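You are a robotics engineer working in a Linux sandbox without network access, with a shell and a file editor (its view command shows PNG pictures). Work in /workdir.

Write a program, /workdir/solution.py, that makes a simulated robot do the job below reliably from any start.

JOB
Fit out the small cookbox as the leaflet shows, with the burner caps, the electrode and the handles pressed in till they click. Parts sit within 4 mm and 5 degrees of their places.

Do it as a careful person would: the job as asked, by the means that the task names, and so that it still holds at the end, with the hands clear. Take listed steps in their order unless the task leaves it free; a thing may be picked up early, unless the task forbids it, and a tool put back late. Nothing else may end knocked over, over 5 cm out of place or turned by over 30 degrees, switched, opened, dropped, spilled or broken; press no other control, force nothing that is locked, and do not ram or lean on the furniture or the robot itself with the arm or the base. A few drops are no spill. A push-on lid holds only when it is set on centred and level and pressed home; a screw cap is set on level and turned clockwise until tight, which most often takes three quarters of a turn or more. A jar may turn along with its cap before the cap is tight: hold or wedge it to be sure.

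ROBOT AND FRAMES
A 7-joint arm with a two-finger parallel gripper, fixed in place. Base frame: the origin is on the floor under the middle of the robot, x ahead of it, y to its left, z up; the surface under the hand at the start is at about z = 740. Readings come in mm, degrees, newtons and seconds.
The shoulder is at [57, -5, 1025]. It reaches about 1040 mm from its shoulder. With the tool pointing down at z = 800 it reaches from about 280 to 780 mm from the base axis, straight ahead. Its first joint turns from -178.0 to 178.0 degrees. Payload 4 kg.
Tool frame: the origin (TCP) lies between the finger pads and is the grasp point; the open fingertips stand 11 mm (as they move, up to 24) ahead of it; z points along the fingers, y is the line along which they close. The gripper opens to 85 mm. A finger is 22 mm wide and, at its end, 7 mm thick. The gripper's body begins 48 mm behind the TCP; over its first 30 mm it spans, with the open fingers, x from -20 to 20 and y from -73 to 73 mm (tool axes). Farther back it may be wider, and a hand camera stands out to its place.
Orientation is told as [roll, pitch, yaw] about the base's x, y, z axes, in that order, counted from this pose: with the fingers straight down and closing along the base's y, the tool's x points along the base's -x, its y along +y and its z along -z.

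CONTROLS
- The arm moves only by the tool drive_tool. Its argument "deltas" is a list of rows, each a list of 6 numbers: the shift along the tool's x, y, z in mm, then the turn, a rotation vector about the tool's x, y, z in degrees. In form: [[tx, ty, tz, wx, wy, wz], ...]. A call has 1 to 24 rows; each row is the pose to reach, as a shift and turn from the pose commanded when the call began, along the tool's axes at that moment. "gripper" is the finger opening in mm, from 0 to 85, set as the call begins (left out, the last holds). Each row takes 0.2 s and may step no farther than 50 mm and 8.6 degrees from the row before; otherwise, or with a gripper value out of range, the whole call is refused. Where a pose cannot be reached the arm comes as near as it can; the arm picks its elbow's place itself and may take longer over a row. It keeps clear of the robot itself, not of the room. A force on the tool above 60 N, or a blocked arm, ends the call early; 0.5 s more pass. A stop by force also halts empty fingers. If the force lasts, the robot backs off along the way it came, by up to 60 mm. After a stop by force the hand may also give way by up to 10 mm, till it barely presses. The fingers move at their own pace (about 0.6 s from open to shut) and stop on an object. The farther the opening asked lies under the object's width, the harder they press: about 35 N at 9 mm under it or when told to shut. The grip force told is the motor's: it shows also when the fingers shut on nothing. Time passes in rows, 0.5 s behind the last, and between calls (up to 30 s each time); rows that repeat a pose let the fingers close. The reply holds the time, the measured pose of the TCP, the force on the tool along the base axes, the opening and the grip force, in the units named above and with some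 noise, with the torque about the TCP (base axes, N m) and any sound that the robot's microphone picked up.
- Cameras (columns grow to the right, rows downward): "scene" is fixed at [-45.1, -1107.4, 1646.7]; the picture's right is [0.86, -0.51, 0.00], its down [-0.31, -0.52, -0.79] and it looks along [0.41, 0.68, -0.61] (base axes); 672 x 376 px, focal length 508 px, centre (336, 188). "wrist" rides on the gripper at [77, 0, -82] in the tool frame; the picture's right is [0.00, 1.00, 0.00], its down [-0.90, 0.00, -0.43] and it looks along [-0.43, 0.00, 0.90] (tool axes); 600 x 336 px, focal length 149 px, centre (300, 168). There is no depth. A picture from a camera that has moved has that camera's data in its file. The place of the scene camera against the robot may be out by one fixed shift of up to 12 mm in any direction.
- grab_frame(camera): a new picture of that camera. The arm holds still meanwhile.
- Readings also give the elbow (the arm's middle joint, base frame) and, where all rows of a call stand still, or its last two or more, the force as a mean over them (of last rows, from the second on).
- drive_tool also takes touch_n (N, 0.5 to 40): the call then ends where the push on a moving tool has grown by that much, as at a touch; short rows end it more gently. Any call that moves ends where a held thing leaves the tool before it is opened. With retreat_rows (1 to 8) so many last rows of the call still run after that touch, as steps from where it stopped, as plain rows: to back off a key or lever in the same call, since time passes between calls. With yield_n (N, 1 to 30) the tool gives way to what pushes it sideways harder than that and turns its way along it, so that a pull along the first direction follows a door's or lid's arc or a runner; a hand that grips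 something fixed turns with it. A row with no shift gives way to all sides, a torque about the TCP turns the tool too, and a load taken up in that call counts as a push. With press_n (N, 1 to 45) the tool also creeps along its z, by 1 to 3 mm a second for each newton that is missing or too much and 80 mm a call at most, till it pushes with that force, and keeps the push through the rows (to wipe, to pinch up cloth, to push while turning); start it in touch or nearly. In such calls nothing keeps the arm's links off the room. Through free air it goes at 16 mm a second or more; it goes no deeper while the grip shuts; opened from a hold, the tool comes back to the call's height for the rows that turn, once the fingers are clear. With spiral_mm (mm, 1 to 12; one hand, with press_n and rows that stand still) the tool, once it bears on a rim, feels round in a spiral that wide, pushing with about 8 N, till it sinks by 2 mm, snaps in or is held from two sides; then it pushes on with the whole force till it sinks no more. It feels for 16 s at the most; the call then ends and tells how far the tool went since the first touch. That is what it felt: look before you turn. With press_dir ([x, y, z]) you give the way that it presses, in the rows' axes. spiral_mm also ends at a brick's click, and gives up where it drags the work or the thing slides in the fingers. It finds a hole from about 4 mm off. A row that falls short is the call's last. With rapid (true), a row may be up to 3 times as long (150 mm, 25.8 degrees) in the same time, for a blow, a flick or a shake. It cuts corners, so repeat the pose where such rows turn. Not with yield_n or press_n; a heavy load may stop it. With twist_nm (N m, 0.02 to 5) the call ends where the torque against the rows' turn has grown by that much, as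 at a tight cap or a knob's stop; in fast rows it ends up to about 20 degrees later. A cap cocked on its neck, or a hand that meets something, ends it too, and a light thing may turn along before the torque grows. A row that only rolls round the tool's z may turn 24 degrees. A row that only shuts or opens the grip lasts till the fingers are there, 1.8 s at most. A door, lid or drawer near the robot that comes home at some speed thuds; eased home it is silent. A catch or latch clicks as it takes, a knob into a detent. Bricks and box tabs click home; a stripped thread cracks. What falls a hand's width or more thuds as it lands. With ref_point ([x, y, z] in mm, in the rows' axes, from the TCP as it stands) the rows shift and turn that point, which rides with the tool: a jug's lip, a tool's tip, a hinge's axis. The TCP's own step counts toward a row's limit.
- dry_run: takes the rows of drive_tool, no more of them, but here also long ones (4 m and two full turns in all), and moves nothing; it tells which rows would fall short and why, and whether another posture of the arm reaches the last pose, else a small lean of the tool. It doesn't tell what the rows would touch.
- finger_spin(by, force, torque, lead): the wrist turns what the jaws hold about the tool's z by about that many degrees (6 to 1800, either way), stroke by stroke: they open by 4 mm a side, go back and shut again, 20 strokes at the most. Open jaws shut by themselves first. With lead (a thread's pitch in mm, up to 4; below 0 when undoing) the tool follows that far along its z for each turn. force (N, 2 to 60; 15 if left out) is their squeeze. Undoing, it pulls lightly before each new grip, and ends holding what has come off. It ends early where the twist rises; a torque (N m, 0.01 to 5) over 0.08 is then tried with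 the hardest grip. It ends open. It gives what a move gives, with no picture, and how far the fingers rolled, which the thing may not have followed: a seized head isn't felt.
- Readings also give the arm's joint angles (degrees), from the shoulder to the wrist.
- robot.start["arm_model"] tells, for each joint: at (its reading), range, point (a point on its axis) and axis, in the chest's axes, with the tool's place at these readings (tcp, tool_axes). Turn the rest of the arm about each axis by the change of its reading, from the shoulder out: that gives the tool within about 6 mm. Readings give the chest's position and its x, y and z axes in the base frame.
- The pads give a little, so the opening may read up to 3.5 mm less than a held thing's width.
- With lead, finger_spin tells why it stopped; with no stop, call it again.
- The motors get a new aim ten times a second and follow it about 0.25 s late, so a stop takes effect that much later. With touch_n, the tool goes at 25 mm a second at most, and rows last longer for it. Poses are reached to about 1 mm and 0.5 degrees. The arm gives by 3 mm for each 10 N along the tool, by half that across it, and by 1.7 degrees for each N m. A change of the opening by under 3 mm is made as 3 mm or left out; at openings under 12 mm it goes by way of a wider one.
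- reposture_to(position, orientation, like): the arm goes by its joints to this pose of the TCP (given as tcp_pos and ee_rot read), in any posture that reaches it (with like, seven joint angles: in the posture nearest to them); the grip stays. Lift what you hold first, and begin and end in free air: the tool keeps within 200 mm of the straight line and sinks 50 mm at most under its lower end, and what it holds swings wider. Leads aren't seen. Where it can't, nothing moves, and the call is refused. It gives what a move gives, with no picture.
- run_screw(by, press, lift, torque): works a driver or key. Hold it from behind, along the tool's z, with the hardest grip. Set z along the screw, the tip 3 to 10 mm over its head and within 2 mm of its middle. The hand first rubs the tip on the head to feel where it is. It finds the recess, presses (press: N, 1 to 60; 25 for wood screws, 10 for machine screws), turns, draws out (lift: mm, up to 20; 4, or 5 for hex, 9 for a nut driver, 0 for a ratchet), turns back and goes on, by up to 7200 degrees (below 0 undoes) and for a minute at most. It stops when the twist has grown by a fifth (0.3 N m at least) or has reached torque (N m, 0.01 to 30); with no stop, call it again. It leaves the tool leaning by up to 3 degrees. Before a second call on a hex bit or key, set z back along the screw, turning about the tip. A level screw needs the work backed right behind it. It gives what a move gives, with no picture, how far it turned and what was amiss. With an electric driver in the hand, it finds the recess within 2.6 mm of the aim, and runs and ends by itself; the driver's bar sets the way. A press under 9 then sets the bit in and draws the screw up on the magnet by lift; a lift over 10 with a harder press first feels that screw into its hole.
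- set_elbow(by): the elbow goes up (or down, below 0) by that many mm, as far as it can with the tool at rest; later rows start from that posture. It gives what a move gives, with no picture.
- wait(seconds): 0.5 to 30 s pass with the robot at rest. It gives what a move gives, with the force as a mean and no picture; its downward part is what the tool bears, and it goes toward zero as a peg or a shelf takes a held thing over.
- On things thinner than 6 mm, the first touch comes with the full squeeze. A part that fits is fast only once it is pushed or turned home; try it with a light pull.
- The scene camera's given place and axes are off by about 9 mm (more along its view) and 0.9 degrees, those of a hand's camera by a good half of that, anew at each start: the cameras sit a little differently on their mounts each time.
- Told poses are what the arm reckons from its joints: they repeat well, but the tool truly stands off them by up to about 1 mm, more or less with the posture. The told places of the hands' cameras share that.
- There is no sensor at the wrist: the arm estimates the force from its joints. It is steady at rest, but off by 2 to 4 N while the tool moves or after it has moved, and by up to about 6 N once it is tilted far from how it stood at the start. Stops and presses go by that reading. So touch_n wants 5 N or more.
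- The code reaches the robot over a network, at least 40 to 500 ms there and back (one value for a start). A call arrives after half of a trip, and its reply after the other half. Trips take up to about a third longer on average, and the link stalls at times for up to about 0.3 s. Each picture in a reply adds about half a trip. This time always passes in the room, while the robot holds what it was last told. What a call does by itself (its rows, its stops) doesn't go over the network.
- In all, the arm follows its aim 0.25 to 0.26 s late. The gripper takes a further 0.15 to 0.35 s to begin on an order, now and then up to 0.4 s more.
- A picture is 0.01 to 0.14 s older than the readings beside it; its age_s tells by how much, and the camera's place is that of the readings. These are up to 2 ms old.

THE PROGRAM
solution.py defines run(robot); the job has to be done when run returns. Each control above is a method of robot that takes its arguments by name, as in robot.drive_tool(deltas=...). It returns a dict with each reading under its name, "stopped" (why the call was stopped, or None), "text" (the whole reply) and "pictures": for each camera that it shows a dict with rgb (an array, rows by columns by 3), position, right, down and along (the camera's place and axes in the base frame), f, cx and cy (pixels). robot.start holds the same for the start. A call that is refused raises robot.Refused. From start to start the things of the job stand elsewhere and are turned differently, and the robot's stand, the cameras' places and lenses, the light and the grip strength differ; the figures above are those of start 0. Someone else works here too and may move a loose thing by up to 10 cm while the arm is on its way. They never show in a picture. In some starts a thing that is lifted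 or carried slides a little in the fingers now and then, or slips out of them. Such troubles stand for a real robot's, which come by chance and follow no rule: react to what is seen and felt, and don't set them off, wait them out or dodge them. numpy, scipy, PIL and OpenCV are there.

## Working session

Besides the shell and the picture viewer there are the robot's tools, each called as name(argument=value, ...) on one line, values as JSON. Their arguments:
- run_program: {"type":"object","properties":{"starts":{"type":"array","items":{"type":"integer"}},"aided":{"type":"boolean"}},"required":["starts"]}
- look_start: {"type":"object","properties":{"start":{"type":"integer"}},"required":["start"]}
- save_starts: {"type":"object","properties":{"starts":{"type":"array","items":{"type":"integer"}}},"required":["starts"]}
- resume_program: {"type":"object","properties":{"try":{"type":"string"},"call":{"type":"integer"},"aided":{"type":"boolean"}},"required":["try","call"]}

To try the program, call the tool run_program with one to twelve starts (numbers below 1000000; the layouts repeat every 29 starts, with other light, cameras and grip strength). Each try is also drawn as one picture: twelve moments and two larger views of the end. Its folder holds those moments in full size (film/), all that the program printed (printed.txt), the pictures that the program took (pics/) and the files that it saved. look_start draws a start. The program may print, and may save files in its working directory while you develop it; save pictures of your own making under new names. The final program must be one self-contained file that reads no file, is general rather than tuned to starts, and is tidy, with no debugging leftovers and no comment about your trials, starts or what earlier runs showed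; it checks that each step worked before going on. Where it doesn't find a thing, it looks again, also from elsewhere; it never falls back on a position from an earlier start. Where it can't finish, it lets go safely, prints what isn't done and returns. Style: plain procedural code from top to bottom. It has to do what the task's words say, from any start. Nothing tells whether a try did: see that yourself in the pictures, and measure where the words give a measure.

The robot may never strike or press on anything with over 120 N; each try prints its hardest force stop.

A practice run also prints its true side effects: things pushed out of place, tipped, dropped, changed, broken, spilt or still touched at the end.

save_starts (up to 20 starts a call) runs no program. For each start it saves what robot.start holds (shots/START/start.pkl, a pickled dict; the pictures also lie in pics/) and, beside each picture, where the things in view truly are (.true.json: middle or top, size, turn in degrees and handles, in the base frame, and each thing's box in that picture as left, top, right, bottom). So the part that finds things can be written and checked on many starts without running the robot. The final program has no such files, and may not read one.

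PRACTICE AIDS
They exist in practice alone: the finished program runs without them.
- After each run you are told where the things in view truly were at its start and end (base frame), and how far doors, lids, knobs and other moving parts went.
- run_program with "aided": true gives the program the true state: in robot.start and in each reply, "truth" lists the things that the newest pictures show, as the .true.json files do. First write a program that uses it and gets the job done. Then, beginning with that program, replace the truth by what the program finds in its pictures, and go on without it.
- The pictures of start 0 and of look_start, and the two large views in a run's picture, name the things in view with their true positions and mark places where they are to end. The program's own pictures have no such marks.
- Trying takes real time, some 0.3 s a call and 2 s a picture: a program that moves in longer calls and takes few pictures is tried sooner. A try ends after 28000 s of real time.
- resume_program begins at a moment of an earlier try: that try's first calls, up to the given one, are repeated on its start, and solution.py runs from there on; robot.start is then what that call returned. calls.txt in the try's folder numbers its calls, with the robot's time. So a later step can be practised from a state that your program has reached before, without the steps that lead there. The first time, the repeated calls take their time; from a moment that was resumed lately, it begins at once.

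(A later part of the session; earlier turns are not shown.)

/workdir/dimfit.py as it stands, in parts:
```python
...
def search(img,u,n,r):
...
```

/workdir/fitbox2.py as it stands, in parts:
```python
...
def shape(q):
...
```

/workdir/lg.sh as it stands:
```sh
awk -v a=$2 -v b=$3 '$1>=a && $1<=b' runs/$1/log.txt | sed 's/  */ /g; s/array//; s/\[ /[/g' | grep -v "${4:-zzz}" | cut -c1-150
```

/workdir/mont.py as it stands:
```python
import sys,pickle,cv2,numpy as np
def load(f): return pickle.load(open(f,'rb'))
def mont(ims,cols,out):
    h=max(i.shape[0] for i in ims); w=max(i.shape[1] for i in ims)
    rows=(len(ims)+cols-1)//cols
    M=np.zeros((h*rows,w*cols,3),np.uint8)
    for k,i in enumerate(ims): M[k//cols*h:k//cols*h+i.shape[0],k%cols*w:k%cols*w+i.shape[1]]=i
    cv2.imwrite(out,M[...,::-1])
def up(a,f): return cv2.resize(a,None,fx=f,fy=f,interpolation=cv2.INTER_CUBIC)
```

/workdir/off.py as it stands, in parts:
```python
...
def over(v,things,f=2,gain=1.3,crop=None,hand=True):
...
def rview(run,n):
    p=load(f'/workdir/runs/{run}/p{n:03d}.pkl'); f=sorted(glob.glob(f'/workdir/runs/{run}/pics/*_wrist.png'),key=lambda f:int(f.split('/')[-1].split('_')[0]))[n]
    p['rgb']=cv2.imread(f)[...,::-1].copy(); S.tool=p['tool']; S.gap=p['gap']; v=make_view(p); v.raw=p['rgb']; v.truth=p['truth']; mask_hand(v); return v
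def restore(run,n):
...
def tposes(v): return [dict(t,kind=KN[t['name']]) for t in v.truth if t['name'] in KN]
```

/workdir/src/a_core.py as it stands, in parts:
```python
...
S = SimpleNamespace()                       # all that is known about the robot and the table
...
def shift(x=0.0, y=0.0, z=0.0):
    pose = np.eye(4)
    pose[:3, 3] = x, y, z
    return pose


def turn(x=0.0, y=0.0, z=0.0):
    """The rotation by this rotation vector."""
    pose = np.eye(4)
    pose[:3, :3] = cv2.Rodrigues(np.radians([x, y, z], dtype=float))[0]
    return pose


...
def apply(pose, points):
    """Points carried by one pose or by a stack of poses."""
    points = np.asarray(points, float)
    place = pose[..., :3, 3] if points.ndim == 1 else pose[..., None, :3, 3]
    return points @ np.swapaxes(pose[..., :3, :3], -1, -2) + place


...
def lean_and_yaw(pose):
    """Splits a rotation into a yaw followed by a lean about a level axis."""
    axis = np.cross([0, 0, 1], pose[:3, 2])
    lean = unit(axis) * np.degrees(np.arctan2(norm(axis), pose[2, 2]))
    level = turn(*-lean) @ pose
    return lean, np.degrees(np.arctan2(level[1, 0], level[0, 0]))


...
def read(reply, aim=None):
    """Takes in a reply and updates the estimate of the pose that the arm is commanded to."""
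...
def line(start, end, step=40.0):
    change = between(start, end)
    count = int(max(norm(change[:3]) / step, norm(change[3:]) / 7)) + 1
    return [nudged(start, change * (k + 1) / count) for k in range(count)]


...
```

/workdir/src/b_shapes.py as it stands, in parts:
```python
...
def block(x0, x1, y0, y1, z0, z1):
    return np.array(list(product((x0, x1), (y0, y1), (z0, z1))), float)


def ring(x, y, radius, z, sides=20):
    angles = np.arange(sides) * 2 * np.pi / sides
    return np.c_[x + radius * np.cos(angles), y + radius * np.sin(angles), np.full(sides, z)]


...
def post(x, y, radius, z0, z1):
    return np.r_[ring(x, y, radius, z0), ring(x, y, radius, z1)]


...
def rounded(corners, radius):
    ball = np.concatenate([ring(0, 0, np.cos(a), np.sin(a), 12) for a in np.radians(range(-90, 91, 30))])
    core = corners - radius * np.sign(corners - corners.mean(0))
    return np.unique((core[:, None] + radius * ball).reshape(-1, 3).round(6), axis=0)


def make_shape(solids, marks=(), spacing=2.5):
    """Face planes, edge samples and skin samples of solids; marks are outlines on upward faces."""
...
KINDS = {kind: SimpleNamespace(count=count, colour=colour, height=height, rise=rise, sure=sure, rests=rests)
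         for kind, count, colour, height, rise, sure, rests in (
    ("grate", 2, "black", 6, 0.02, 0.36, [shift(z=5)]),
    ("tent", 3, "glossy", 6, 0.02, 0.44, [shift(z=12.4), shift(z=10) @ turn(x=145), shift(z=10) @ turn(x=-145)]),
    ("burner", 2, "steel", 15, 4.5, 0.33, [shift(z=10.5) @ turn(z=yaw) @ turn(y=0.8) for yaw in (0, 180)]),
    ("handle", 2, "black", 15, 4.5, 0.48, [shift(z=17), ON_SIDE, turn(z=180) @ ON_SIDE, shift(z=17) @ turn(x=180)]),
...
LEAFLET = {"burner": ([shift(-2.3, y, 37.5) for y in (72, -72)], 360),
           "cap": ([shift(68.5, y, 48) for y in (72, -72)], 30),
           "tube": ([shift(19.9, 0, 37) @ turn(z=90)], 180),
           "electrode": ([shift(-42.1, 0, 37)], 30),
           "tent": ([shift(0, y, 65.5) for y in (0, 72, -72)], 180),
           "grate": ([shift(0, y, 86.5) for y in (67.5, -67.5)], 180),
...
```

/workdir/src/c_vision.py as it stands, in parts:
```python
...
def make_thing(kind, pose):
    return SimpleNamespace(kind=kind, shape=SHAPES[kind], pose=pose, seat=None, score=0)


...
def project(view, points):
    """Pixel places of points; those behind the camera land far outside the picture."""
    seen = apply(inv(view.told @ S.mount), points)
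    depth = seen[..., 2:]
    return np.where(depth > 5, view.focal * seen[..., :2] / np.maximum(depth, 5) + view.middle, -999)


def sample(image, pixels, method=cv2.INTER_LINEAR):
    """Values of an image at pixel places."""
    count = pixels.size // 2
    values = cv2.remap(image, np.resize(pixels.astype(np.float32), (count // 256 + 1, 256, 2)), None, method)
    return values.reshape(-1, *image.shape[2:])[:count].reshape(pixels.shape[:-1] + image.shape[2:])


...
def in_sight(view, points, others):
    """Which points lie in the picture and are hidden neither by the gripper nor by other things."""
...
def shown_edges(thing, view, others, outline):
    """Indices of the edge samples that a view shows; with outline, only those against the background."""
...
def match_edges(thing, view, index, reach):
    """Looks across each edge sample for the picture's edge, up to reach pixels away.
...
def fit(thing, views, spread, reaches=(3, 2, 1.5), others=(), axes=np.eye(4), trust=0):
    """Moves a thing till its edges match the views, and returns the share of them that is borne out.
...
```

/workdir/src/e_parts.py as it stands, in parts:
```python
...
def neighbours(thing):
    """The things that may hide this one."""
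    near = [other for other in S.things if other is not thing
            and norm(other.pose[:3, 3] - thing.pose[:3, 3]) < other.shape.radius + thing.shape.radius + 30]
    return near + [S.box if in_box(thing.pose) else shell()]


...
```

View /workdir/v/a.png

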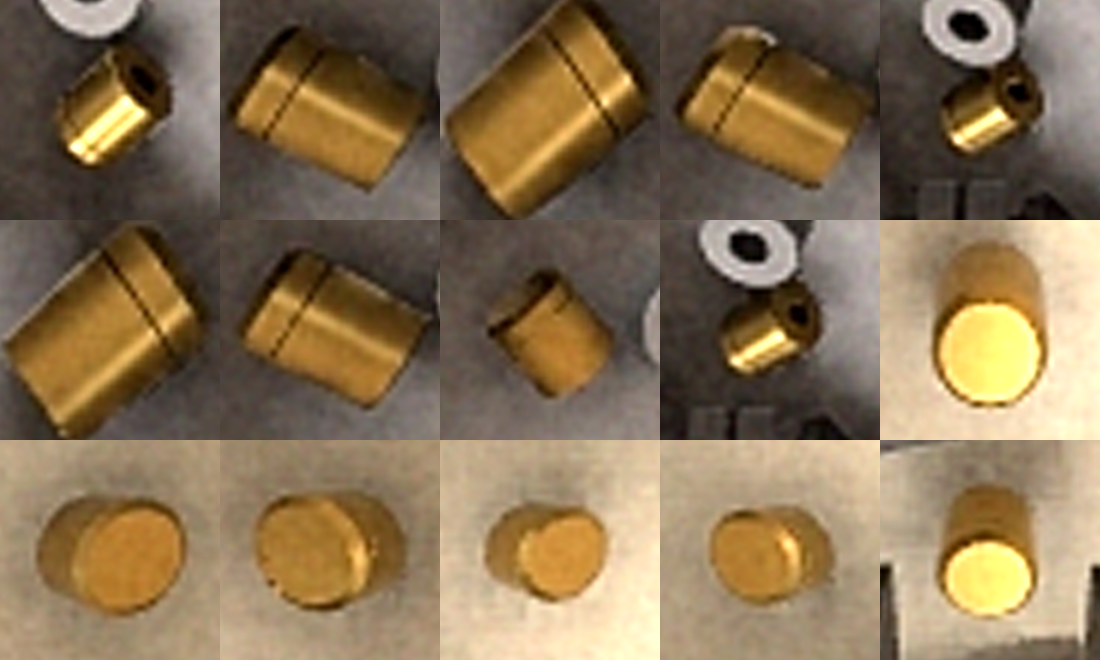

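```bash
cd /workdir && cat > ins.py <<'E'
import sys,glob,re,numpy as np
np.set_printoptions(suppress=True,precision=1)
def arr(s): return np.array([float(x) for x in s.split()])
for f in sorted(glob.glob(f'/workdir/runs/{sys.argv[1]}*/log.txt')):
    kind='';o=[];st=''
    for l in open(f):
        m=re.search(r'>> (\w+) (\w+)',l); t=re.search(r'TRUE\[([^\]]*)\]',l); t=' '.join('%.1f'%x for x in arr(t.group(1))) if t else ''
        if 'study' in l: st=t
        if m:
            kind=m.group(2) if m.group(1)=='seat' else ''
            if kind==sys.argv[2]: o.append('\n'+f.split('/')[-2][9:]+' '+re.search(r'lean (\S+)',l).group(1))
        if kind!=sys.argv[2]: continue
        if 'reach_for' in l: o.append('st[%s]'%t)
        if 'look_in_hand' in l: o.append('h[%s]'%t)
        if 'check_box' in l: o.append('b[%s]'%t)
        if 'feel' in l and 'array' in l: o.append('Z%.1f'%float(l.split('])')[0].split(',')[-1]))
        if 'sits_right' in l: o.append('=>[%s]'%t)
    print(' '.join(o),end='')
E
python ins.py 015 grate; python ins.py 015 tube;  python ins.py 015 handle
```

```text
0 0,0 st[0.7 0.4 0.1] h[-0.2 -1.1 0.2] h[0.1 0.3 1.1] b[-0.3 1.0] Z86.2 b[-0.2 0.2] =>[1.0 -0.3 0.4] 
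0 10,10 st[0.4 0.3 0.1] h[0.5 -0.2 0.8] h[1.2 -0.0 1.3] b[0.5 -0.1] Z86.2 b[-0.3 0.5] =>[0.5 0.0 0.4]
1 0,0 st[0.6 -1.2 0.4] h[0.3 -1.5 0.7] h[1.3 0.2 1.5] b[-0.1 0.8] Z91.4 h[0.3 0.5 1.2] b[-0.2 0.6] Z86.3 b[0.0 0.2] =>[1.5 -0.8 0.8] 
1 10,10 st[0.7 0.3 0.4] h[1.4 -0.5 0.9] h[0.9 -0.3 1.4] b[-0.1 -0.4] Z85.5 b[-0.3 0.1] =>[1.8 0.4 0.9]
2 0,0 st[-1.0 0.0 0.2] h[-0.6 -0.7 0.4] h[-0.0 -0.5 0.9] b[-0.5 -0.8] Z86.5 b[-0.8 -1.0] =>[-0.1 -0.5 0.8] 
2 0,0 st[-0.7 0.2 0.1] h[-0.9 -0.0 0.6] h[0.5 -0.7 1.1] b[-0.8 -0.6] Z86.6 b[-0.8 -1.0] =>[0.4 -1.5 0.8]
3 0,0 st[0.7 0.8 -0.1] h[0.4 0.3 0.3] h[1.1 -0.2 0.8] b[0.1 0.7] Z86.3 b[0.1 0.1] =>[1.1 -0.4 0.1] 
3 0,0 st[0.3 0.7 -0.1] h[0.7 0.7 0.3] 
3 0,0 st[0.9 0.7 -0.8] h[2.0 0.7 -0.0] h[-2.1 0.4 0.4] b[0.4 0.2] Z91.5 h[-3.5 0.6 0.5] b[0.3 0.1] Z91.0 h[-4.0 0.8 1.0] b[0.6 -0.1] Z90.9 h[-6.3 3.9 1.0] Z3.8 
3 0,0 st[-5.6 3.5 -0.4] h[-5.6 3.8 -0.7] h[-6.9 0.5 -0.1] b[0.4 0.1] Z91.7 h[-8.8 0.7 0.9] b[0.4 0.1] Z91.0 h[-10.4 0.8 0.7] b[0.2 0.2] Z91.3 h[-8.5 5.8 1.1] Z3.6 
3 0,0 st[-5.0 3.8 -0.4] h[-4.9 3.4 -0.1] h[-5.9 0.5 -0.2] b[0.4 -0.2] Z93.1 h[-5.6 -0.1 0.1] b[0.2 -0.2] Z92.6 h[-5.7 0.7 0.8] b[0.3 0.0] Z92.6 h[-4.8 3.4 0.9] Z4.7 
3 0,0 st[-2.1 1.2 -0.5] h[-3.7 2.2 -0.4] h[-5.2 0.4 -0.7] b[0.0 0.1] Z90.7 h[-4.4 0.6 -0.2] b[0.0 -0.2] Z90.1 h[-4.8 0.5 3.2] b[0.4 0.0] Z88.8 b[0.0 -0.1] =>[-5.0 0.4 5.0]
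4 0,0 st[0.3 -0.5 -0.1] h[0.6 -0.3 0.4] h[1.1 0.5 1.3] b[0.6 -0.5] Z86.4 b[0.1 0.1] =>[1.1 0.6 0.7] 
4 0,0 st[0.3 -0.7 -0.2] h[-0.2 -0.7 0.5] h[-0.6 0.5 1.0] b[0.4 0.2] Z91.6 h[-1.9 -0.3 1.4] b[0.3 0.3] Z91.1 h[-2.7 0.6 1.6] b[0.4 0.5] Z90.9 h[-2.6 1.5 2.0] Z4.4 
4 0,0 st[-1.8 1.1 -1.0] h[-2.2 1.5 -0.3] h[-1.4 -0.0 1.1] b[0.2 0.2] Z90.9
6 0,0 st[-0.4 1.7 -0.2] h[-0.3 0.9 -0.1] h[-0.3 0.7 -0.1] b[-0.4 0.1] Z86.0 b[-0.8 0.1] =>[-0.0 -0.3 0.4] 
6 0,0 st[-0.1 1.3 -0.2] h[-0.0 0.3 0.1] h[0.3 0.1 0.5] b[-1.0 -0.0] Z86.4 b[-0.9 0.1] =>[0.4 0.6 0.4]
7 0,0 st[0.9 0.3 0.2] h[0.6 0.6 0.2] h[1.2 0.9 1.1] b[0.7 1.2] Z86.5 b[0.3 1.3] =>[1.3 0.8 0.7] 
7 10,10 st[1.4 1.3 0.2] h[1.9 1.7 0.3] h[0.4 1.1 0.7] b[-0.1 1.1] Z86.3 b[0.1 1.3] =>[1.0 0.8 0.7]
8 0,0 st[0.3 0.6 -0.1] h[0.4 0.0 0.5] 
8 0,0 st[0.8 0.5 -0.2] h[-0.8 1.3 0.2] h[-0.7 0.1 0.5] b[-0.2 0.2] Z86.5 b[-0.1 -0.2] =>[-0.2 -0.7 0.3] 
8 10,10 st[0.4 0.3 -0.1] h[0.1 -0.8 0.5] h[1.0 0.6 0.6] b[-0.2 -0.1] Z89.6 h[0.5 0.1 0.3] b[0.0 -0.0] Z88.1 b[-0.2 0.1] =>[0.9 0.6 0.4]
0 10,10 st[-0.1 0.1 0.1] h[0.1 0.9 -0.2] h[0.8 -0.1 1.0] b[0.2 1.1] Z37.6 b[-0.2 0.6] =>[0.9 -0.5 1.1]
1 0,0 st[1.0 0.2 0.4] h[0.0 0.7 0.4] h[0.7 -0.4 1.6] b[-0.5 -0.2] Z36.9 b[-0.1 0.6] =>[1.2 0.6 1.4]
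2 10,10 st[0.2 -0.5 0.2] h[-0.6 -0.4 0.0] h[0.0 -0.7 1.4] b[-0.9 -0.3] Z37.4 b[-0.5 -0.7] =>[0.6 -0.8 1.3]
3 0,0 st[0.6 1.4 0.0] h[-0.2 0.1 -0.1] h[-0.0 -0.2 1.0] b[-0.0 -0.0] Z37.4 b[0.1 0.8] =>[0.2 0.8 0.8]
4 10,10 st[0.1 0.2 -0.0] h[-0.4 0.8 0.1] h[0.5 -1.2 3.0] b[-0.1 -0.7] Z35.9 b[0.3 -0.3] =>[-0.6 -1.2 1.3]
5 22,10 st[-0.2 9.7 0.8] h[-2.5 9.1 -1.5] h[-0.9 8.8 4.5] b[-0.1 -0.8] Z39.7 b[0.1 0.0] =>[0.2 4.0 1.6]
6 10,10 st[-0.2 0.6 -0.1] h[-0.9 0.9 -0.4] h[-1.0 -0.3 0.5] b[-1.3 0.1] Z43.8 h[-1.1 -0.1 0.4] b[-1.0 0.0] Z43.4 h[-0.9 -0.3 0.9] b[-1.1 -0.0] Z43.4 h[-0.0 -0.2 1.0] Z6.9 
6 0,0 st[-0.1 0.1 -0.3] h[0.4 0.6 -0.5] h[-1.3 -0.1 0.7] b[-0.9 -0.2] Z36.7 b[-0.8 0.2] =>[0.3 -0.7 0.9]
7 0,0 st[0.8 -0.1 0.2] h[0.7 0.1 0.4] h[0.3 1.7 1.1] b[0.5 1.1] Z36.9 b[0.5 1.2] =>[1.6 1.3 1.2]
8 0,0 st[0.2 0.5 -0.0] h[-0.2 -0.0 0.2] h[0.5 -0.1 1.5] b[0.3 -0.3] Z35.7 b[-0.1 -0.0] =>[-0.0 0.0 0.9]
0 0,0 st[0.4 0.9 1.3] h[-0.0 1.9 1.3] h[0.9 1.1 2.3] b[-1.0 0.6] Z86.7 b[-0.3 -0.0] =>[0.1 -0.2 -0.1] 
0 0,0 st[0.6 0.4 0.1] h[0.8 -0.2 0.3] h[0.2 0.1 1.1] b[0.6 0.5] Z85.9 b[-0.1 -0.1] =>[-0.8 0.1 -0.2]
1 0,0 st[0.2 0.1 1.0] h[-0.1 -1.0 1.1] h[1.3 0.3 1.9] b[-0.7 0.6] Z87.5 b[-0.4 -0.1] =>[0.4 -0.4 0.3] 
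1 0,0 st[0.5 0.7 0.4] h[0.5 0.9 0.4] h[1.2 -0.1 1.6] b[-0.8 -0.0] Z91.1 h[1.0 -0.4 2.1] b[-0.6 0.1] Z90.0 b[-0.6 0.2] =>[0.1 0.5 0.4]
2 10,10 st[-0.2 -0.3 0.2] h[-0.3 0.1 0.2] h[-0.4 -0.8 0.3] b[-0.1 -0.4] Z86.6 b[-0.8 -0.8] =>[-1.4 -0.6 0.3] 
2 14,10 st[-0.5 -0.2 0.2] h[1.5 -0.5 -0.1] h[0.5 1.3 1.1] b[-1.1 -1.0] Z94.7 h[0.5 1.0 1.3] b[-1.2 -1.0] Z94.6 h[0.5 0.4 1.4] b[-1.4 -1.0] Z94.4 h[0.1 0.6 0.4] Z17.5 
2 58,32 st[-0.8 0.4 0.2] h[-0.5 0.9 0.1] h[0.4 -0.7 0.5] b[-0.4 -0.8] Z86.9 b[-0.9 -1.0] =>[-0.2 -1.2 0.3]
3 0,0 st[0.5 1.0 0.7] h[0.6 1.4 -0.4] h[0.3 -0.3 0.2] b[-0.2 0.3] Z87.5 b[0.0 -0.1] =>[0.0 -0.3 -0.6] 
3 0,0 st[0.3 0.1 0.0] h[0.2 0.0 -0.1] h[0.3 0.3 -0.3] b[0.1 0.3] Z86.8 b[-0.1 -0.1] =>[-0.2 0.1 -0.6]
6 0,0 st[-0.0 1.0 -0.1] h[0.4 0.8 -0.2] h[-0.5 -0.2 0.2] b[-0.3 -0.2] Z87.0 b[-1.2 0.3] =>[-1.8 0.1 -0.1] 
6 0,0 st[-0.4 1.0 0.8] h[-1.0 1.3 1.0] h[-0.1 0.7 1.1] b[-1.7 -0.1] Z90.9 h[0.1 0.4 0.5] b[-1.7 -0.2] Z90.9 h[0.6 -0.3 0.7] b[-1.5 0.1] Z91.7 h[0.6 -0.2 1.5] Z16.1 
6 1,0 st[0.4 0.6 -0.2] h[0.3 0.0 -0.4] h[0.4 0.3 0.6] b[-1.4 0.1] Z87.0 b[-0.9 0.0] =>[-0.3 0.2 0.0]
7 0,0 st[0.8 1.2 1.0] h[0.3 -0.3 0.8] h[1.0 0.6 1.8] b[0.1 1.1] Z87.0 b[0.1 1.1] =>[0.2 1.3 0.2] 
7 0,0 st[-0.0 1.1 0.3] h[0.4 0.6 0.2] h[0.2 0.9 1.5] b[-0.5 1.7] Z87.9 b[-0.1 0.9] =>[-0.3 0.7 0.2]
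8 0,0 st[-0.1 0.7 0.7] h[-0.1 -0.1 0.8] h[0.8 0.7 1.9] b[-0.5 0.3] Z87.0 b[-0.5 -0.1] =>[-0.9 -0.3 -0.1] 
8 0,0 st[-0.2 0.6 1.0] h[-0.2 -0.2 0.9] h[0.6 -0.2 2.4] b[-1.1 0.3] Z90.8 h[0.2 0.6 2.4] b[-1.1 -0.0] Z90.9 h[0.9 0.4 1.3] b[-0.4 -0.1] Z90.6 h[1.5 0.1 1.6] Z15.6 
8 0,0 st[0.6 0.3 -0.1] h[0.5 -0.3 -0.2] h[0.8 0.2 1.1] b[-1.0 0.0] Z87.8 b[-0.4 -0.1] =>[-0.3 0.1 -0.0]
```

```bash
cd /workdir && cat > t.py <<'E'
from off import *
import re
A=[]
for s in (0,1,2,3,4,6,7,8):
    run=f'015_start{s}'; L=open(f'runs/{run}/log.txt').read().split('\n')
    restore(run,25); B=S.box.pose.copy(); M=S.mount.copy(); tc=S.table_colour
    tb=[t for t in tposes(rview(run,12)) if t['kind']=='box'][0]
    if s==0: print(tb)
    def bf(ns,others=(),z=3):
        V=[rview(run,n) for n in ns]; b=make_thing('box',B.copy()); fit(b,V,(3,3,z,.001,.001,1),(3,2,1.5,1.5),others)
        return B[:3,:3].T@(np.r_[tb['centre'][:2],740]-b.pose[:3,3])
    far=bf(range(5,11)); mid=bf(range(11,15)); R={}
    for l in L:
        m=re.search(r' p(\d+) +check_box',l)
        if m:
            n=int(m.group(1)); restore(run,n)
            if S.held: R.setdefault(S.held.kind,[]).append(bf([n],[S.held]+[t for t in S.things if t.seat is not None]))
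    row=[far,mid]+[np.mean(R.get(k,[[np.nan]*3]),0) for k in LEAFLET]; A.append(row)
    print(s,far,*[(r-far).round(1) for r in row[1:]])
print(np.nanmean(A,0))
E
python t.py
```

```text
{'name': 'small cookbox', 'centre': [619.0, -59.0, 786.0], 'size': [332.0, 218.0, 92.0], 'yaw': -90.0, 'tilt': 0, 'foot_top_z': [740.0, 832.0], 'kind': 'box'}
0 [-0.21  0.49  0.1 ] [ 0.1 -0.  -0.2] [ 0.3 -0.  -0.1] [0.2 0.5 0.1] [ 0.4  0.6 -0. ] [ 0.2 -0.1 -0.2] [0.1 0.1 0.2] [ 0.5 -0.  -0.3] [0.  0.3 0.5]
1 [-0.77  0.4   0.42] [ 0.5 -0.2  0. ] [ 1.  -0.1  0.3] [ 0.8 -0.   0.1] [ 0.1 -0.6 -0.1] [ 0.9 -0.1  0. ] [0.6 0.1 0.2] [0.6 0.1 0.3] [-0.1 -0.3  1. ]
2 [-0.88 -0.83  0.17] [0.3 0.1 0.2] [ 0.3 -0.2  0.3] [0.7 0.1 0.4] [0.  0.6 0.3] [-0.   0.3  0.1] [0.4 0.1 0.2] [0.2 0.1 0.4] [ 0.  -0.   0.4]
3 [0.13 0.36 0.03] [ 0.   0.3 -0.1] [ 0.1  0.2 -0.3] [ 0.   0.2 -0.4] [-0.1 -0.4 -0. ] [ 0.1  0.2 -0.4] [ 0.   0.3 -0.1] [0.1 0.  0.1] [-0.2 -0.3  0.1]
4 [-0.03 -0.24 -0.01] [0.5 0.  0.2] [0.1 0.3 0.1] [ 0.5 -0.   0.3] [-0.  -0.4  0.3] [0.3 0.3 0.3] [0.2 0.  0.3] [ 0.5  0.5 -0.1] [nan nan nan]
6 [-0.88  0.23 -0.13] [ 0. -0. -0.] [ 0.4 -0.  -0. ] [ 0.2 -0.5 -0.1] [-0.1 -0.3 -0.1] [ 0.1  0.1 -0.2] [ 0.1 -0.1  0. ] [ 0.1 -0.2  0.1] [-0.4 -0.2  0.8]
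7 [0.28 1.23 0.25] [ 0.2 -0.  -0.1] [ 0.3 -0.  -0. ] [ 0.2 -0.1 -0. ] [0.2 0.  0.2] [ 0.3  0.  -0. ] [ 0.2 -0.   0.1] [ 0.1 -0.1  0.4] [-0.6  0.1  0.5]
8 [-0.17 -0.19 -0.01] [-0.   0.1 -0.1] [-0.   0.1 -0.1] [-0.1 -0.2 -0.1] [ 0.5 -0.1 -0.2] [ 0.   0.3 -0.2] [ 0.1  0.1 -0. ] [ 0.   0.2 -0.1] [-0.6  0.3  0.4]
[[-0.32  0.18  0.1 ]
 [-0.12  0.22  0.1 ]
 [ 0.    0.23  0.11]
 [ 0.    0.18  0.15]
 [-0.19  0.09  0.15]
 [-0.08  0.31  0.04]
 [-0.09  0.26  0.22]
 [-0.05  0.26  0.2 ]
 [-0.63  0.23  0.64]]
```

```bash
cd /workdir && bash lg.sh 015_start3 757 812; cat > t.py <<'E'
from off import *
I=[]
for run,n in (('015_start3',166),('015_start3',167),('015_start3',168)):
    restore(run,n+1); ih=S.in_hand; restore(run,n); v=rview(run,n); S.held.pose=S.tool@ih
    I+=[np.uint8(np.clip(up(v.raw,3)*2.2,0,255))[100:620,650:1150],over(v,[S.held],3,2.2)[100:620,650:1150]]
mont(I[::2]+I[1::2],3,'v/a.png')
print([t for t in tposes(v) if t['kind'] in('grate','tent','handle')])
E
python t.py
```

```text
 757 c462 p161 travel ('FAILED', '[0.4 -67.2 126. ] yaw-0 tilt180', '[-17.4 -324.7 118.5] yaw1 tilt180') 
 757 c462 p161 seat False 
 760 c464 p161 put_aside False 
 766 c470 p164 study grate [-18.2 -325.4 5.8] yaw1 tilt0 s1.65 TRUE[0.9 0.7 -0.8] y0.3 t0 views 3 
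 766 c470 p164 >> seat grate cost 0.9 lean 0,0 grip [0. 0. 20.] to [0.1 -67.3 86.9] yaw180 tilt0
 775 c474 p165 reach_for (([0.2, -0.1, -0. ]), 's0.58', 'TRUE[0.9 0.7 -0.8] y0.3 t0') 
 779 c477 p166 look_in_hand [0.6 -0.2 1.1 0. -0.1 -0.1] s0.58 TRUE[2. 0.7 -0. ] y0.3 t0 
 780 c478 p166 pick (True, 30.4) 
 789 c482 p167 look_in_hand [-0.1 0.6 0.1 -0.2 -0.3 0.2] s0.57 TRUE[-2.1 0.4 0.4] y-0.0 t0 
 789 c482 p167 check_box True [-0.3 -0. 0.1] s0.55 TRUE[0.4 0.2] y-0.1 t0 
 795 c486 p167 feel (True, 'left 5.0', ([-0.6, -67.6, 91.5])) 
 798 c490 p168 look_in_hand [1.4 0. 0.5 0. -2.4 -0.1] s0.60 TRUE[-3.5 0.6 0.5] y-0.1 t3 
 798 c490 p168 check_box True [0. 0.1 -0. ] s0.56 TRUE[0.3 0.1] y-0.1 t0 
 804 c494 p168 feel (True, 'left 4.5', ([-0.7, -67.4, 91. ])) 
 808 c498 p169 look_in_hand [0.9 -0.1 0.3 0. -2.9 -0.1] s0.56 TRUE[-4. 0.8 1. ] y-0.2 t3 
 808 c498 p169 check_box True [-0.2 0.1 -0.1] s0.51 TRUE[0.6 -0.1] y-0.0 t0 
[{'name': 'small grate', 'centre': [670.0, 8.0, 827.0], 'size': [133.0, 205.0, 10.0], 'yaw': 90.0, 'tilt': 0, 'foot_top_z': [822.0, 832.0], 'kind': 'grate'}, {'name': 'small grate', 'centre': [667.0, -126.0, 845.0], 'size': [133.0, 205.0, 10.0], 'yaw': 90.0, 'tilt': 3, 'foot_top_z': [835.0, 855.0], 'kind': 'grate'}, {'name': 'short heat tent', 'centre': [669.0, -60.0, 806.0], 'size': [44.0, 194.0, 25.0], 'yaw': -90.0, 'tilt': 0, 'foot_top_z': [794.0, 819.0], 'kind': 'tent'}, {'name': 'short heat tent', 'centre': [669.0, 12.0, 806.0], 'size': [44.0, 194.0, 25.0], 'yaw': -90.0, 'tilt': 0, 'foot_top_z': [794.0, 819.0], 'kind': 'tent'}, {'name': 'short heat tent', 'centre': [669.0, -132.0, 806.0], 'size': [44.0, 194.0, 25.0], 'yaw': 90.0, 'tilt': 0, 'foot_top_z': [794.0, 819.0], 'kind': 'tent'}, {'name': 'carry handle', 'centre': [446.0, 19.0, 763.0], 'size': [20.0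, 90.0, 34.0], 'yaw': 0.0, 'tilt': 0, 'foot_top_z': [746.0, 780.0], 'kind': 'handle'}, {'name': 'carry handle', 'centre': [412.0, -160.0, 757.0], 'size': [20.0, 90.0, 34.0], 'yaw': -2.0, 'tilt': 0, 'foot_top_z': [740.0, 774.0], 'kind': 'handle'}]
```

View /workdir/v/a.png

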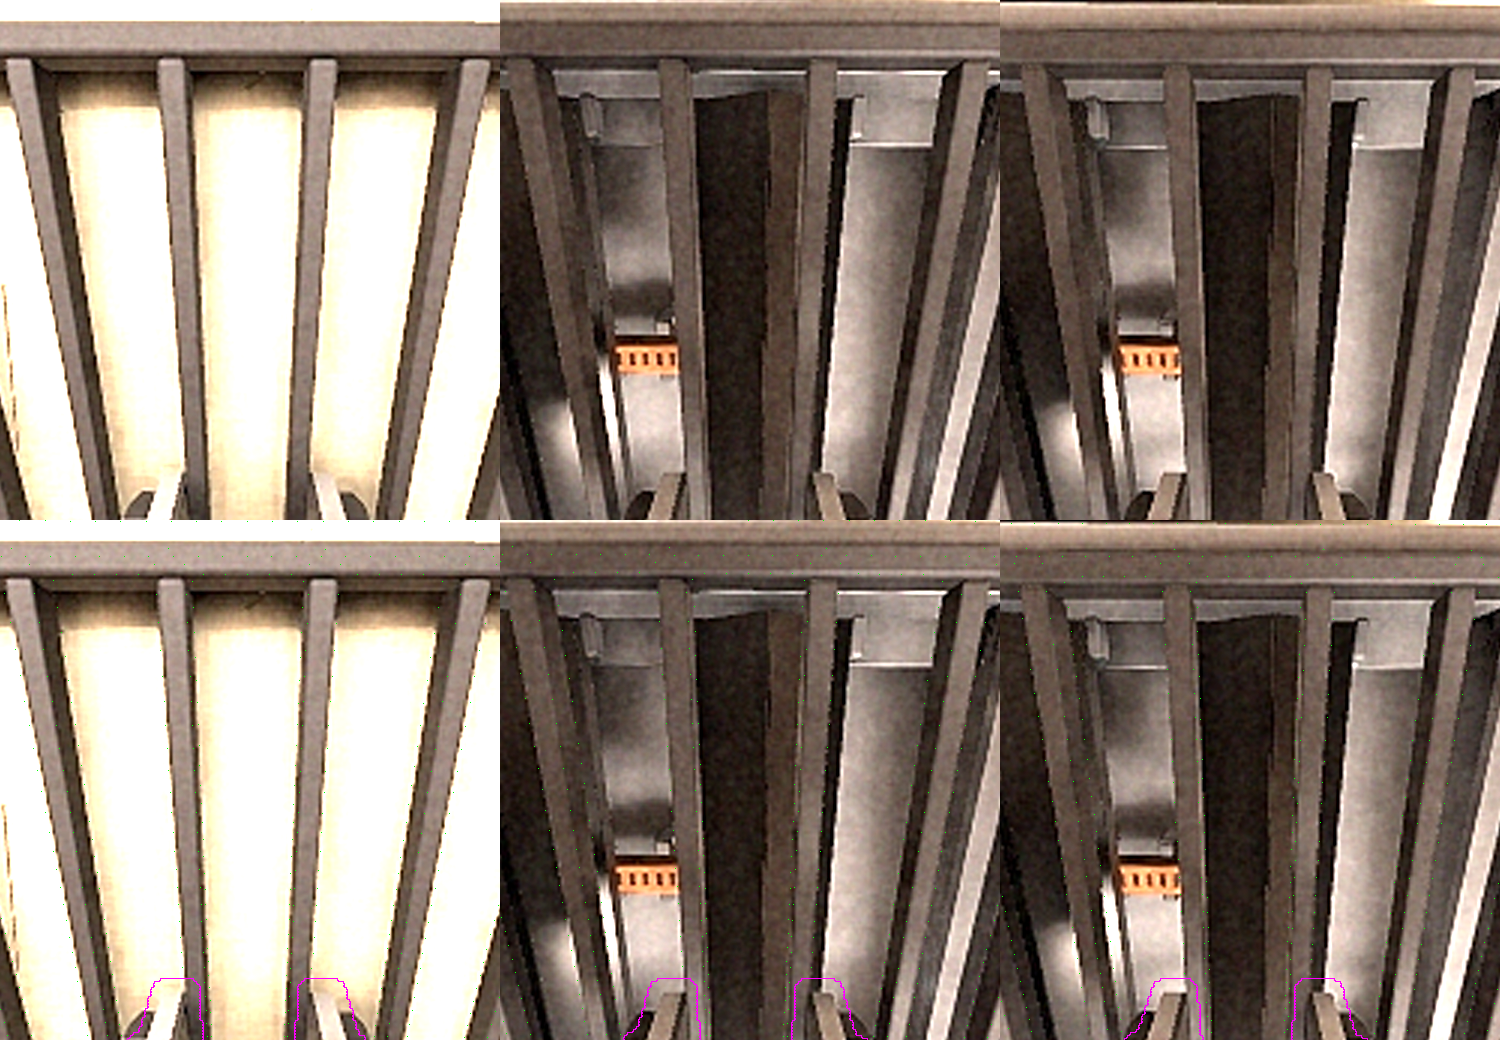

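```bash
cd /workdir && cat >> off.py <<'E'
def over(v,things,f=2,gain=1.3,crop=None,hand=False):
    a=np.clip(255*(np.clip(up(v.raw,f)/255,0,1))**(1/gain),0,255).astype(np.uint8)
    for t in things:
        i=shown_edges(t,v,[o for o in things if o is not t],False)
        if len(i):
            P=t.shape.points[i]; A=t.shape.along[i]*0.3
            for p,q in zip(*[((project(v,apply(t.pose,P+s*A))+.5)*f-.5).round().astype(int) for s in(1,-1)]): cv2.line(a,tuple(map(int,p)),tuple(map(int,q)),(0,255,0))
    if crop is not None:
        c=((project(v,crop[0])+.5)*f).astype(int); w,h=crop[1:]; x=int(np.clip(c[0]-w//2,0,a.shape[1]-w)); y=int(np.clip(c[1]-h//2,0,a.shape[0]-h)); a=a[y:y+h,x:x+w]
    return a
def ortho(v,pose,xr,yr,z,res=10,gain=2):
    g=np.moveaxis(np.mgrid[xr[1]:xr[0]:-1/res,yr[1]:yr[0]:-1/res],0,-1); P=np.dstack([g,np.full(g.shape[:2],z)])
    a=np.uint8(255*np.clip(sample(np.float32(v.raw),project(v,apply(pose,P)),cv2.INTER_CUBIC)/255,0,1)**(1/gain))
    for x in range(int(xr[0])//5*5+5,int(xr[1]),5): r=int((xr[1]-x)*res); a[r,:25]=(0,255,0); cv2.putText(a,str(x),(26,r+4),0,.35,(0,255,0))
    for y in range(int(yr[0])//5*5+5,int(yr[1]),5): r=int((yr[1]-y)*res); a[:15,r]=(0,255,0); cv2.putText(a,str(y),(r-8,26),0,.35,(0,255,0))
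    return a
E
cat > t.py <<'E'
from off import *
I=[]
run='015_start3'; restore(run,165); g=[t for t in S.things if t.kind=='grate' and t.seat is None][0]
V=[rview(run,n) for n in (162,163,164,165,166)]
t=[t for t in tposes(V[0]) if t['kind']=='grate' and t['centre'][2]<760][0]
g.pose[:3,3]=t['centre']
for v in V:
    cs=[apply(g.pose,[a*98,b*60,0]) for a in(1,-1) for b in (1,-1)]; cs=[c for c in cs if in_sight(v,c[None],[])[0]]
    c=min(cs,key=lambda c:norm(c-v.told[:3,3])); I.append(over(v,[],6,2,(c,400,300))); I.append(over(v,[g],6,2,(c,400,300)))
mont(I[:8:2]+I[1:8:2],4,'v/a.png')
E
python t.py
```

```text
(no output)
```

View /workdir/v/a.png

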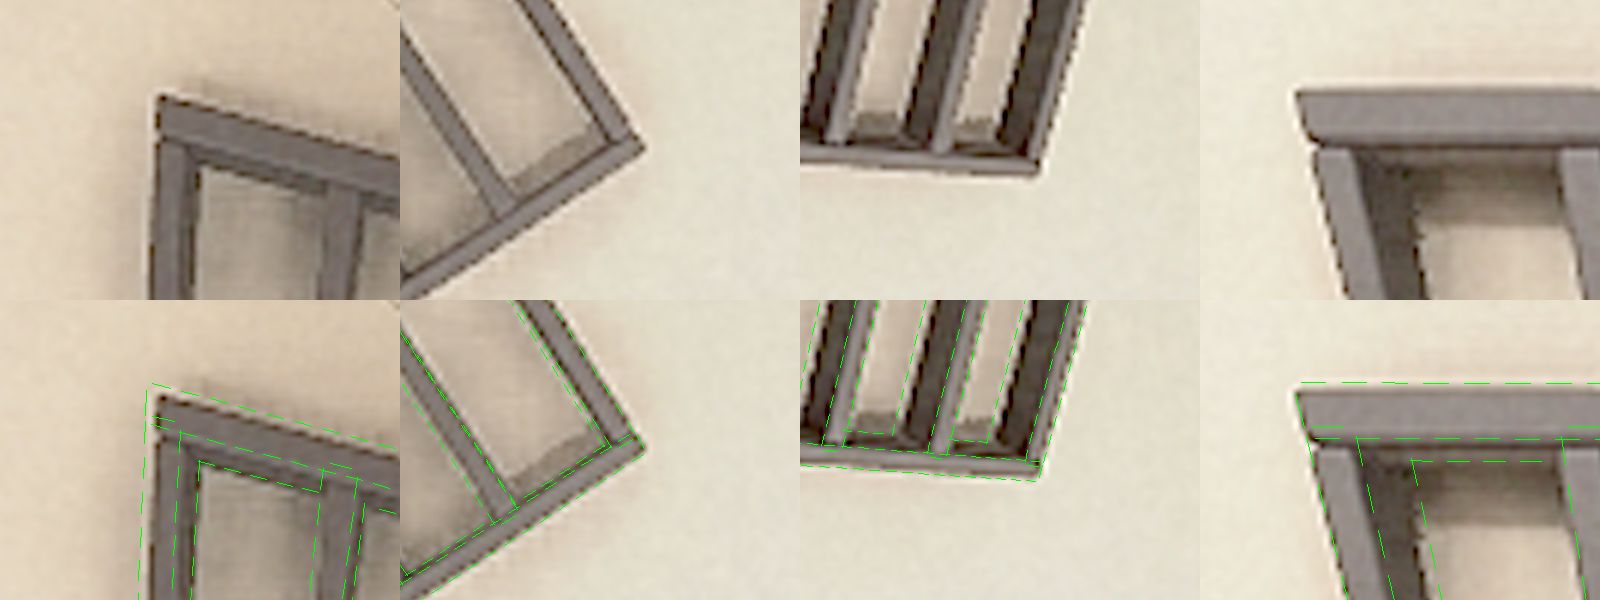

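```bash
cd /workdir && cat > dim2.py <<'E'
from off import *
import re
def sets(kind):
    out=[]
    for s in range(10):
        run=f'015_start{s}'; L=open(f'runs/{run}/log.txt').read().split('\n')
        for i,l in enumerate(L):
            m=re.search(r' p(\d+) +>> seat '+kind,l)
            if m and 'pick (True' in ' '.join(L[i:i+6]) and 'NONE' not in L[i+1]:
                n=int(m.group(1)); restore(run,n+2)
                if not S.held: continue
                p=S.held.pose; V=[rview(run,k) for k in range(n-2,n+2)]
                t=min([t for v in V for t in tposes(v) if t['kind']==kind],key=lambda t:norm(t['centre']-p[:3,3]))
                if t['foot_top_z'][0]<=740.5 and t['tilt']<=1 and norm(t['centre']-p[:3,3])<3:
                    out.append((V,S.mount,S.table_colour,shift(*p[:2,3],S.frame[2,3]+KINDS[kind].rests[0][2,3])@turn(z=lean_and_yaw(p)[1]),neighbours(S.held)))
    return out
M={'grate':(lambda a,b,w,t,u,p:[block(s*a,s*b,-2.5*p-w,2.5*p+w,u,t) for s in(1,-1)]+[block(-a,a,y-w,y+w,u,t) for y in p*np.arange(-2.5,3)],[97.4,102.3,2.45,4.8,-4.8,25.6]),
 'tube':(lambda a,w,t,u:[block(-a,a,-w,w,u,t)],[58.6,5.9,6.9,-6.9]),
 'cap':(lambda r,t,u,r2,t2:[np.r_[post(0,0,r,u,t),ring(0,0,r2,t2)]],[7.9,7.5,-8.7,7,8.75]),
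 'tent':(lambda a,w,t,k,u:[np.array([(x,s*y,z) for x in(-a,a) for y,z in((0,t),(0,t-1.8),(w,k),(w,k-1.8))]) for s in(1,-1)]+[block(-a,a,s*(w-1.5),s*w,u,k) for s in(1,-1)],[97,22,12.2,-3.4,-12.4]),
 'electrode':(lambda r,a,b,c,d,e:[np.r_[post(0,0,r,a,b),ring(0,0,c,d)],post(0,0,e,-20,-10),post(0,0,1,12,20)],[7,-10.8,9.3,5,12.7,3.8]),
 'handle':(lambda a,w,u,t,r,b,c:[rounded(block(-a,a,-w,w,u,t),r),block(-b,b,-c,c,-17,-5)],[45,10,-6,17,4.7,25.1,2.75])}
for kind in sys.argv[1:]:
    f,P=M[kind]; P=np.array(P,float); D=sets(kind)
    for it in range(3):
        sh=make_shape(f(*P)); dP=[]
        for j in range(len(P)):
            q=make_shape(f(*(P+1e-3*np.eye(len(P))[j]))).points
            from scipy.spatial import cKDTree
            d=(q[cKDTree(q).query(sh.points)[1]]-sh.points)*1e3; d[norm(d,axis=1)>5]=0; dP.append(d)
        dP=np.array(dP); H=np.eye(len(P))*2; g=np.zeros(len(P)); sc=[]
        for V,S.mount,S.table_colour,pose,oth in D:
            t=make_thing(kind,pose); t.shape=sh; sc.append(fit(t,V,(3,3,.01,.01,.01,3),(3,2,1.5),oth)); J=[];o=[];w=[]
            for v in V:
                i=shown_edges(t,v,oth,False)
                if not len(i): continue
                m=match_edges(t,v,i,1.5); r=m.rates@t.pose[:3,:3]
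                J.append(np.c_[np.einsum('jnk,nk->nj',dP[:,i],r),r[:,:2],np.radians(np.cross(sh.points[i],r))[:,2]]); o.append(m.offsets); w.append(m.weights*m.length/(1+(m.offsets/.6)**2))
            J,o,w=map(np.concatenate,(J,o,w)); A=J.T*w@J+1e-3*np.eye(J.shape[1]); b=J.T*w@o; n=len(P); K=A[:n,n:]@inv(A[n:,n:]); H+=A[:n,:n]-K@A[n:,:n]; g+=b[:n]-K@b[n:]
        P=P+np.linalg.solve(H,g)*1.3; print(kind,len(D),'%.3f'%np.mean(sc),P,flush=True)
E
export OMP_NUM_THREADS=1 OPENBLAS_NUM_THREADS=1; python dim2.py grate tube cap > /tmp/a.txt 2>&1 & python dim2.py tent electrode handle; wait; cat /tmp/a.txt
```

```text
tent 27 0.734 [ 96.85  21.86  12.27  -2.97 -12.14]
tent 27 0.750 [ 96.81  21.82  12.29  -2.84 -12.11]
tent 27 0.752 [ 96.8   21.81  12.29  -2.8  -12.12]
electrode 9 0.412 [  6.91 -10.55   9.56   5.08  12.93   3.6 ]
electrode 9 0.419 [  6.89 -10.46   9.6    5.1   12.96   3.54]
electrode 9 0.419 [  6.89 -10.43   9.6    5.1   12.95   3.52]
handle 9 0.692 [44.68  9.81 -5.75 16.69  4.95 25.2   1.76]
handle 9 0.853 [44.7   9.77 -5.62 16.61  4.84 25.17  1.56]
handle 9 0.855 [44.7   9.77 -5.6  16.59  4.81 25.19  1.55]
grate 18 0.708 [ 97.65 102.17   2.3    4.16  -4.46  25.59]
grate 18 0.796 [ 97.67 102.18   2.28   4.08  -4.5   25.59]
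grate 18 0.797 [ 97.68 102.18   2.28   4.07  -4.51  25.59]
tube 9 0.667 [58.07  5.7   6.81 -6.49]
tube 9 0.739 [57.94  5.62  6.84 -6.58]
tube 9 0.747 [57.9   5.59  6.9  -6.67]
cap 21 0.741 [ 7.75  7.36 -8.57  6.94  9.01]
cap 21 0.762 [ 7.72  7.49 -8.6   6.9   9.07]
cap 21 0.766 [ 7.72  7.49 -8.61  6.88  9.08]
```

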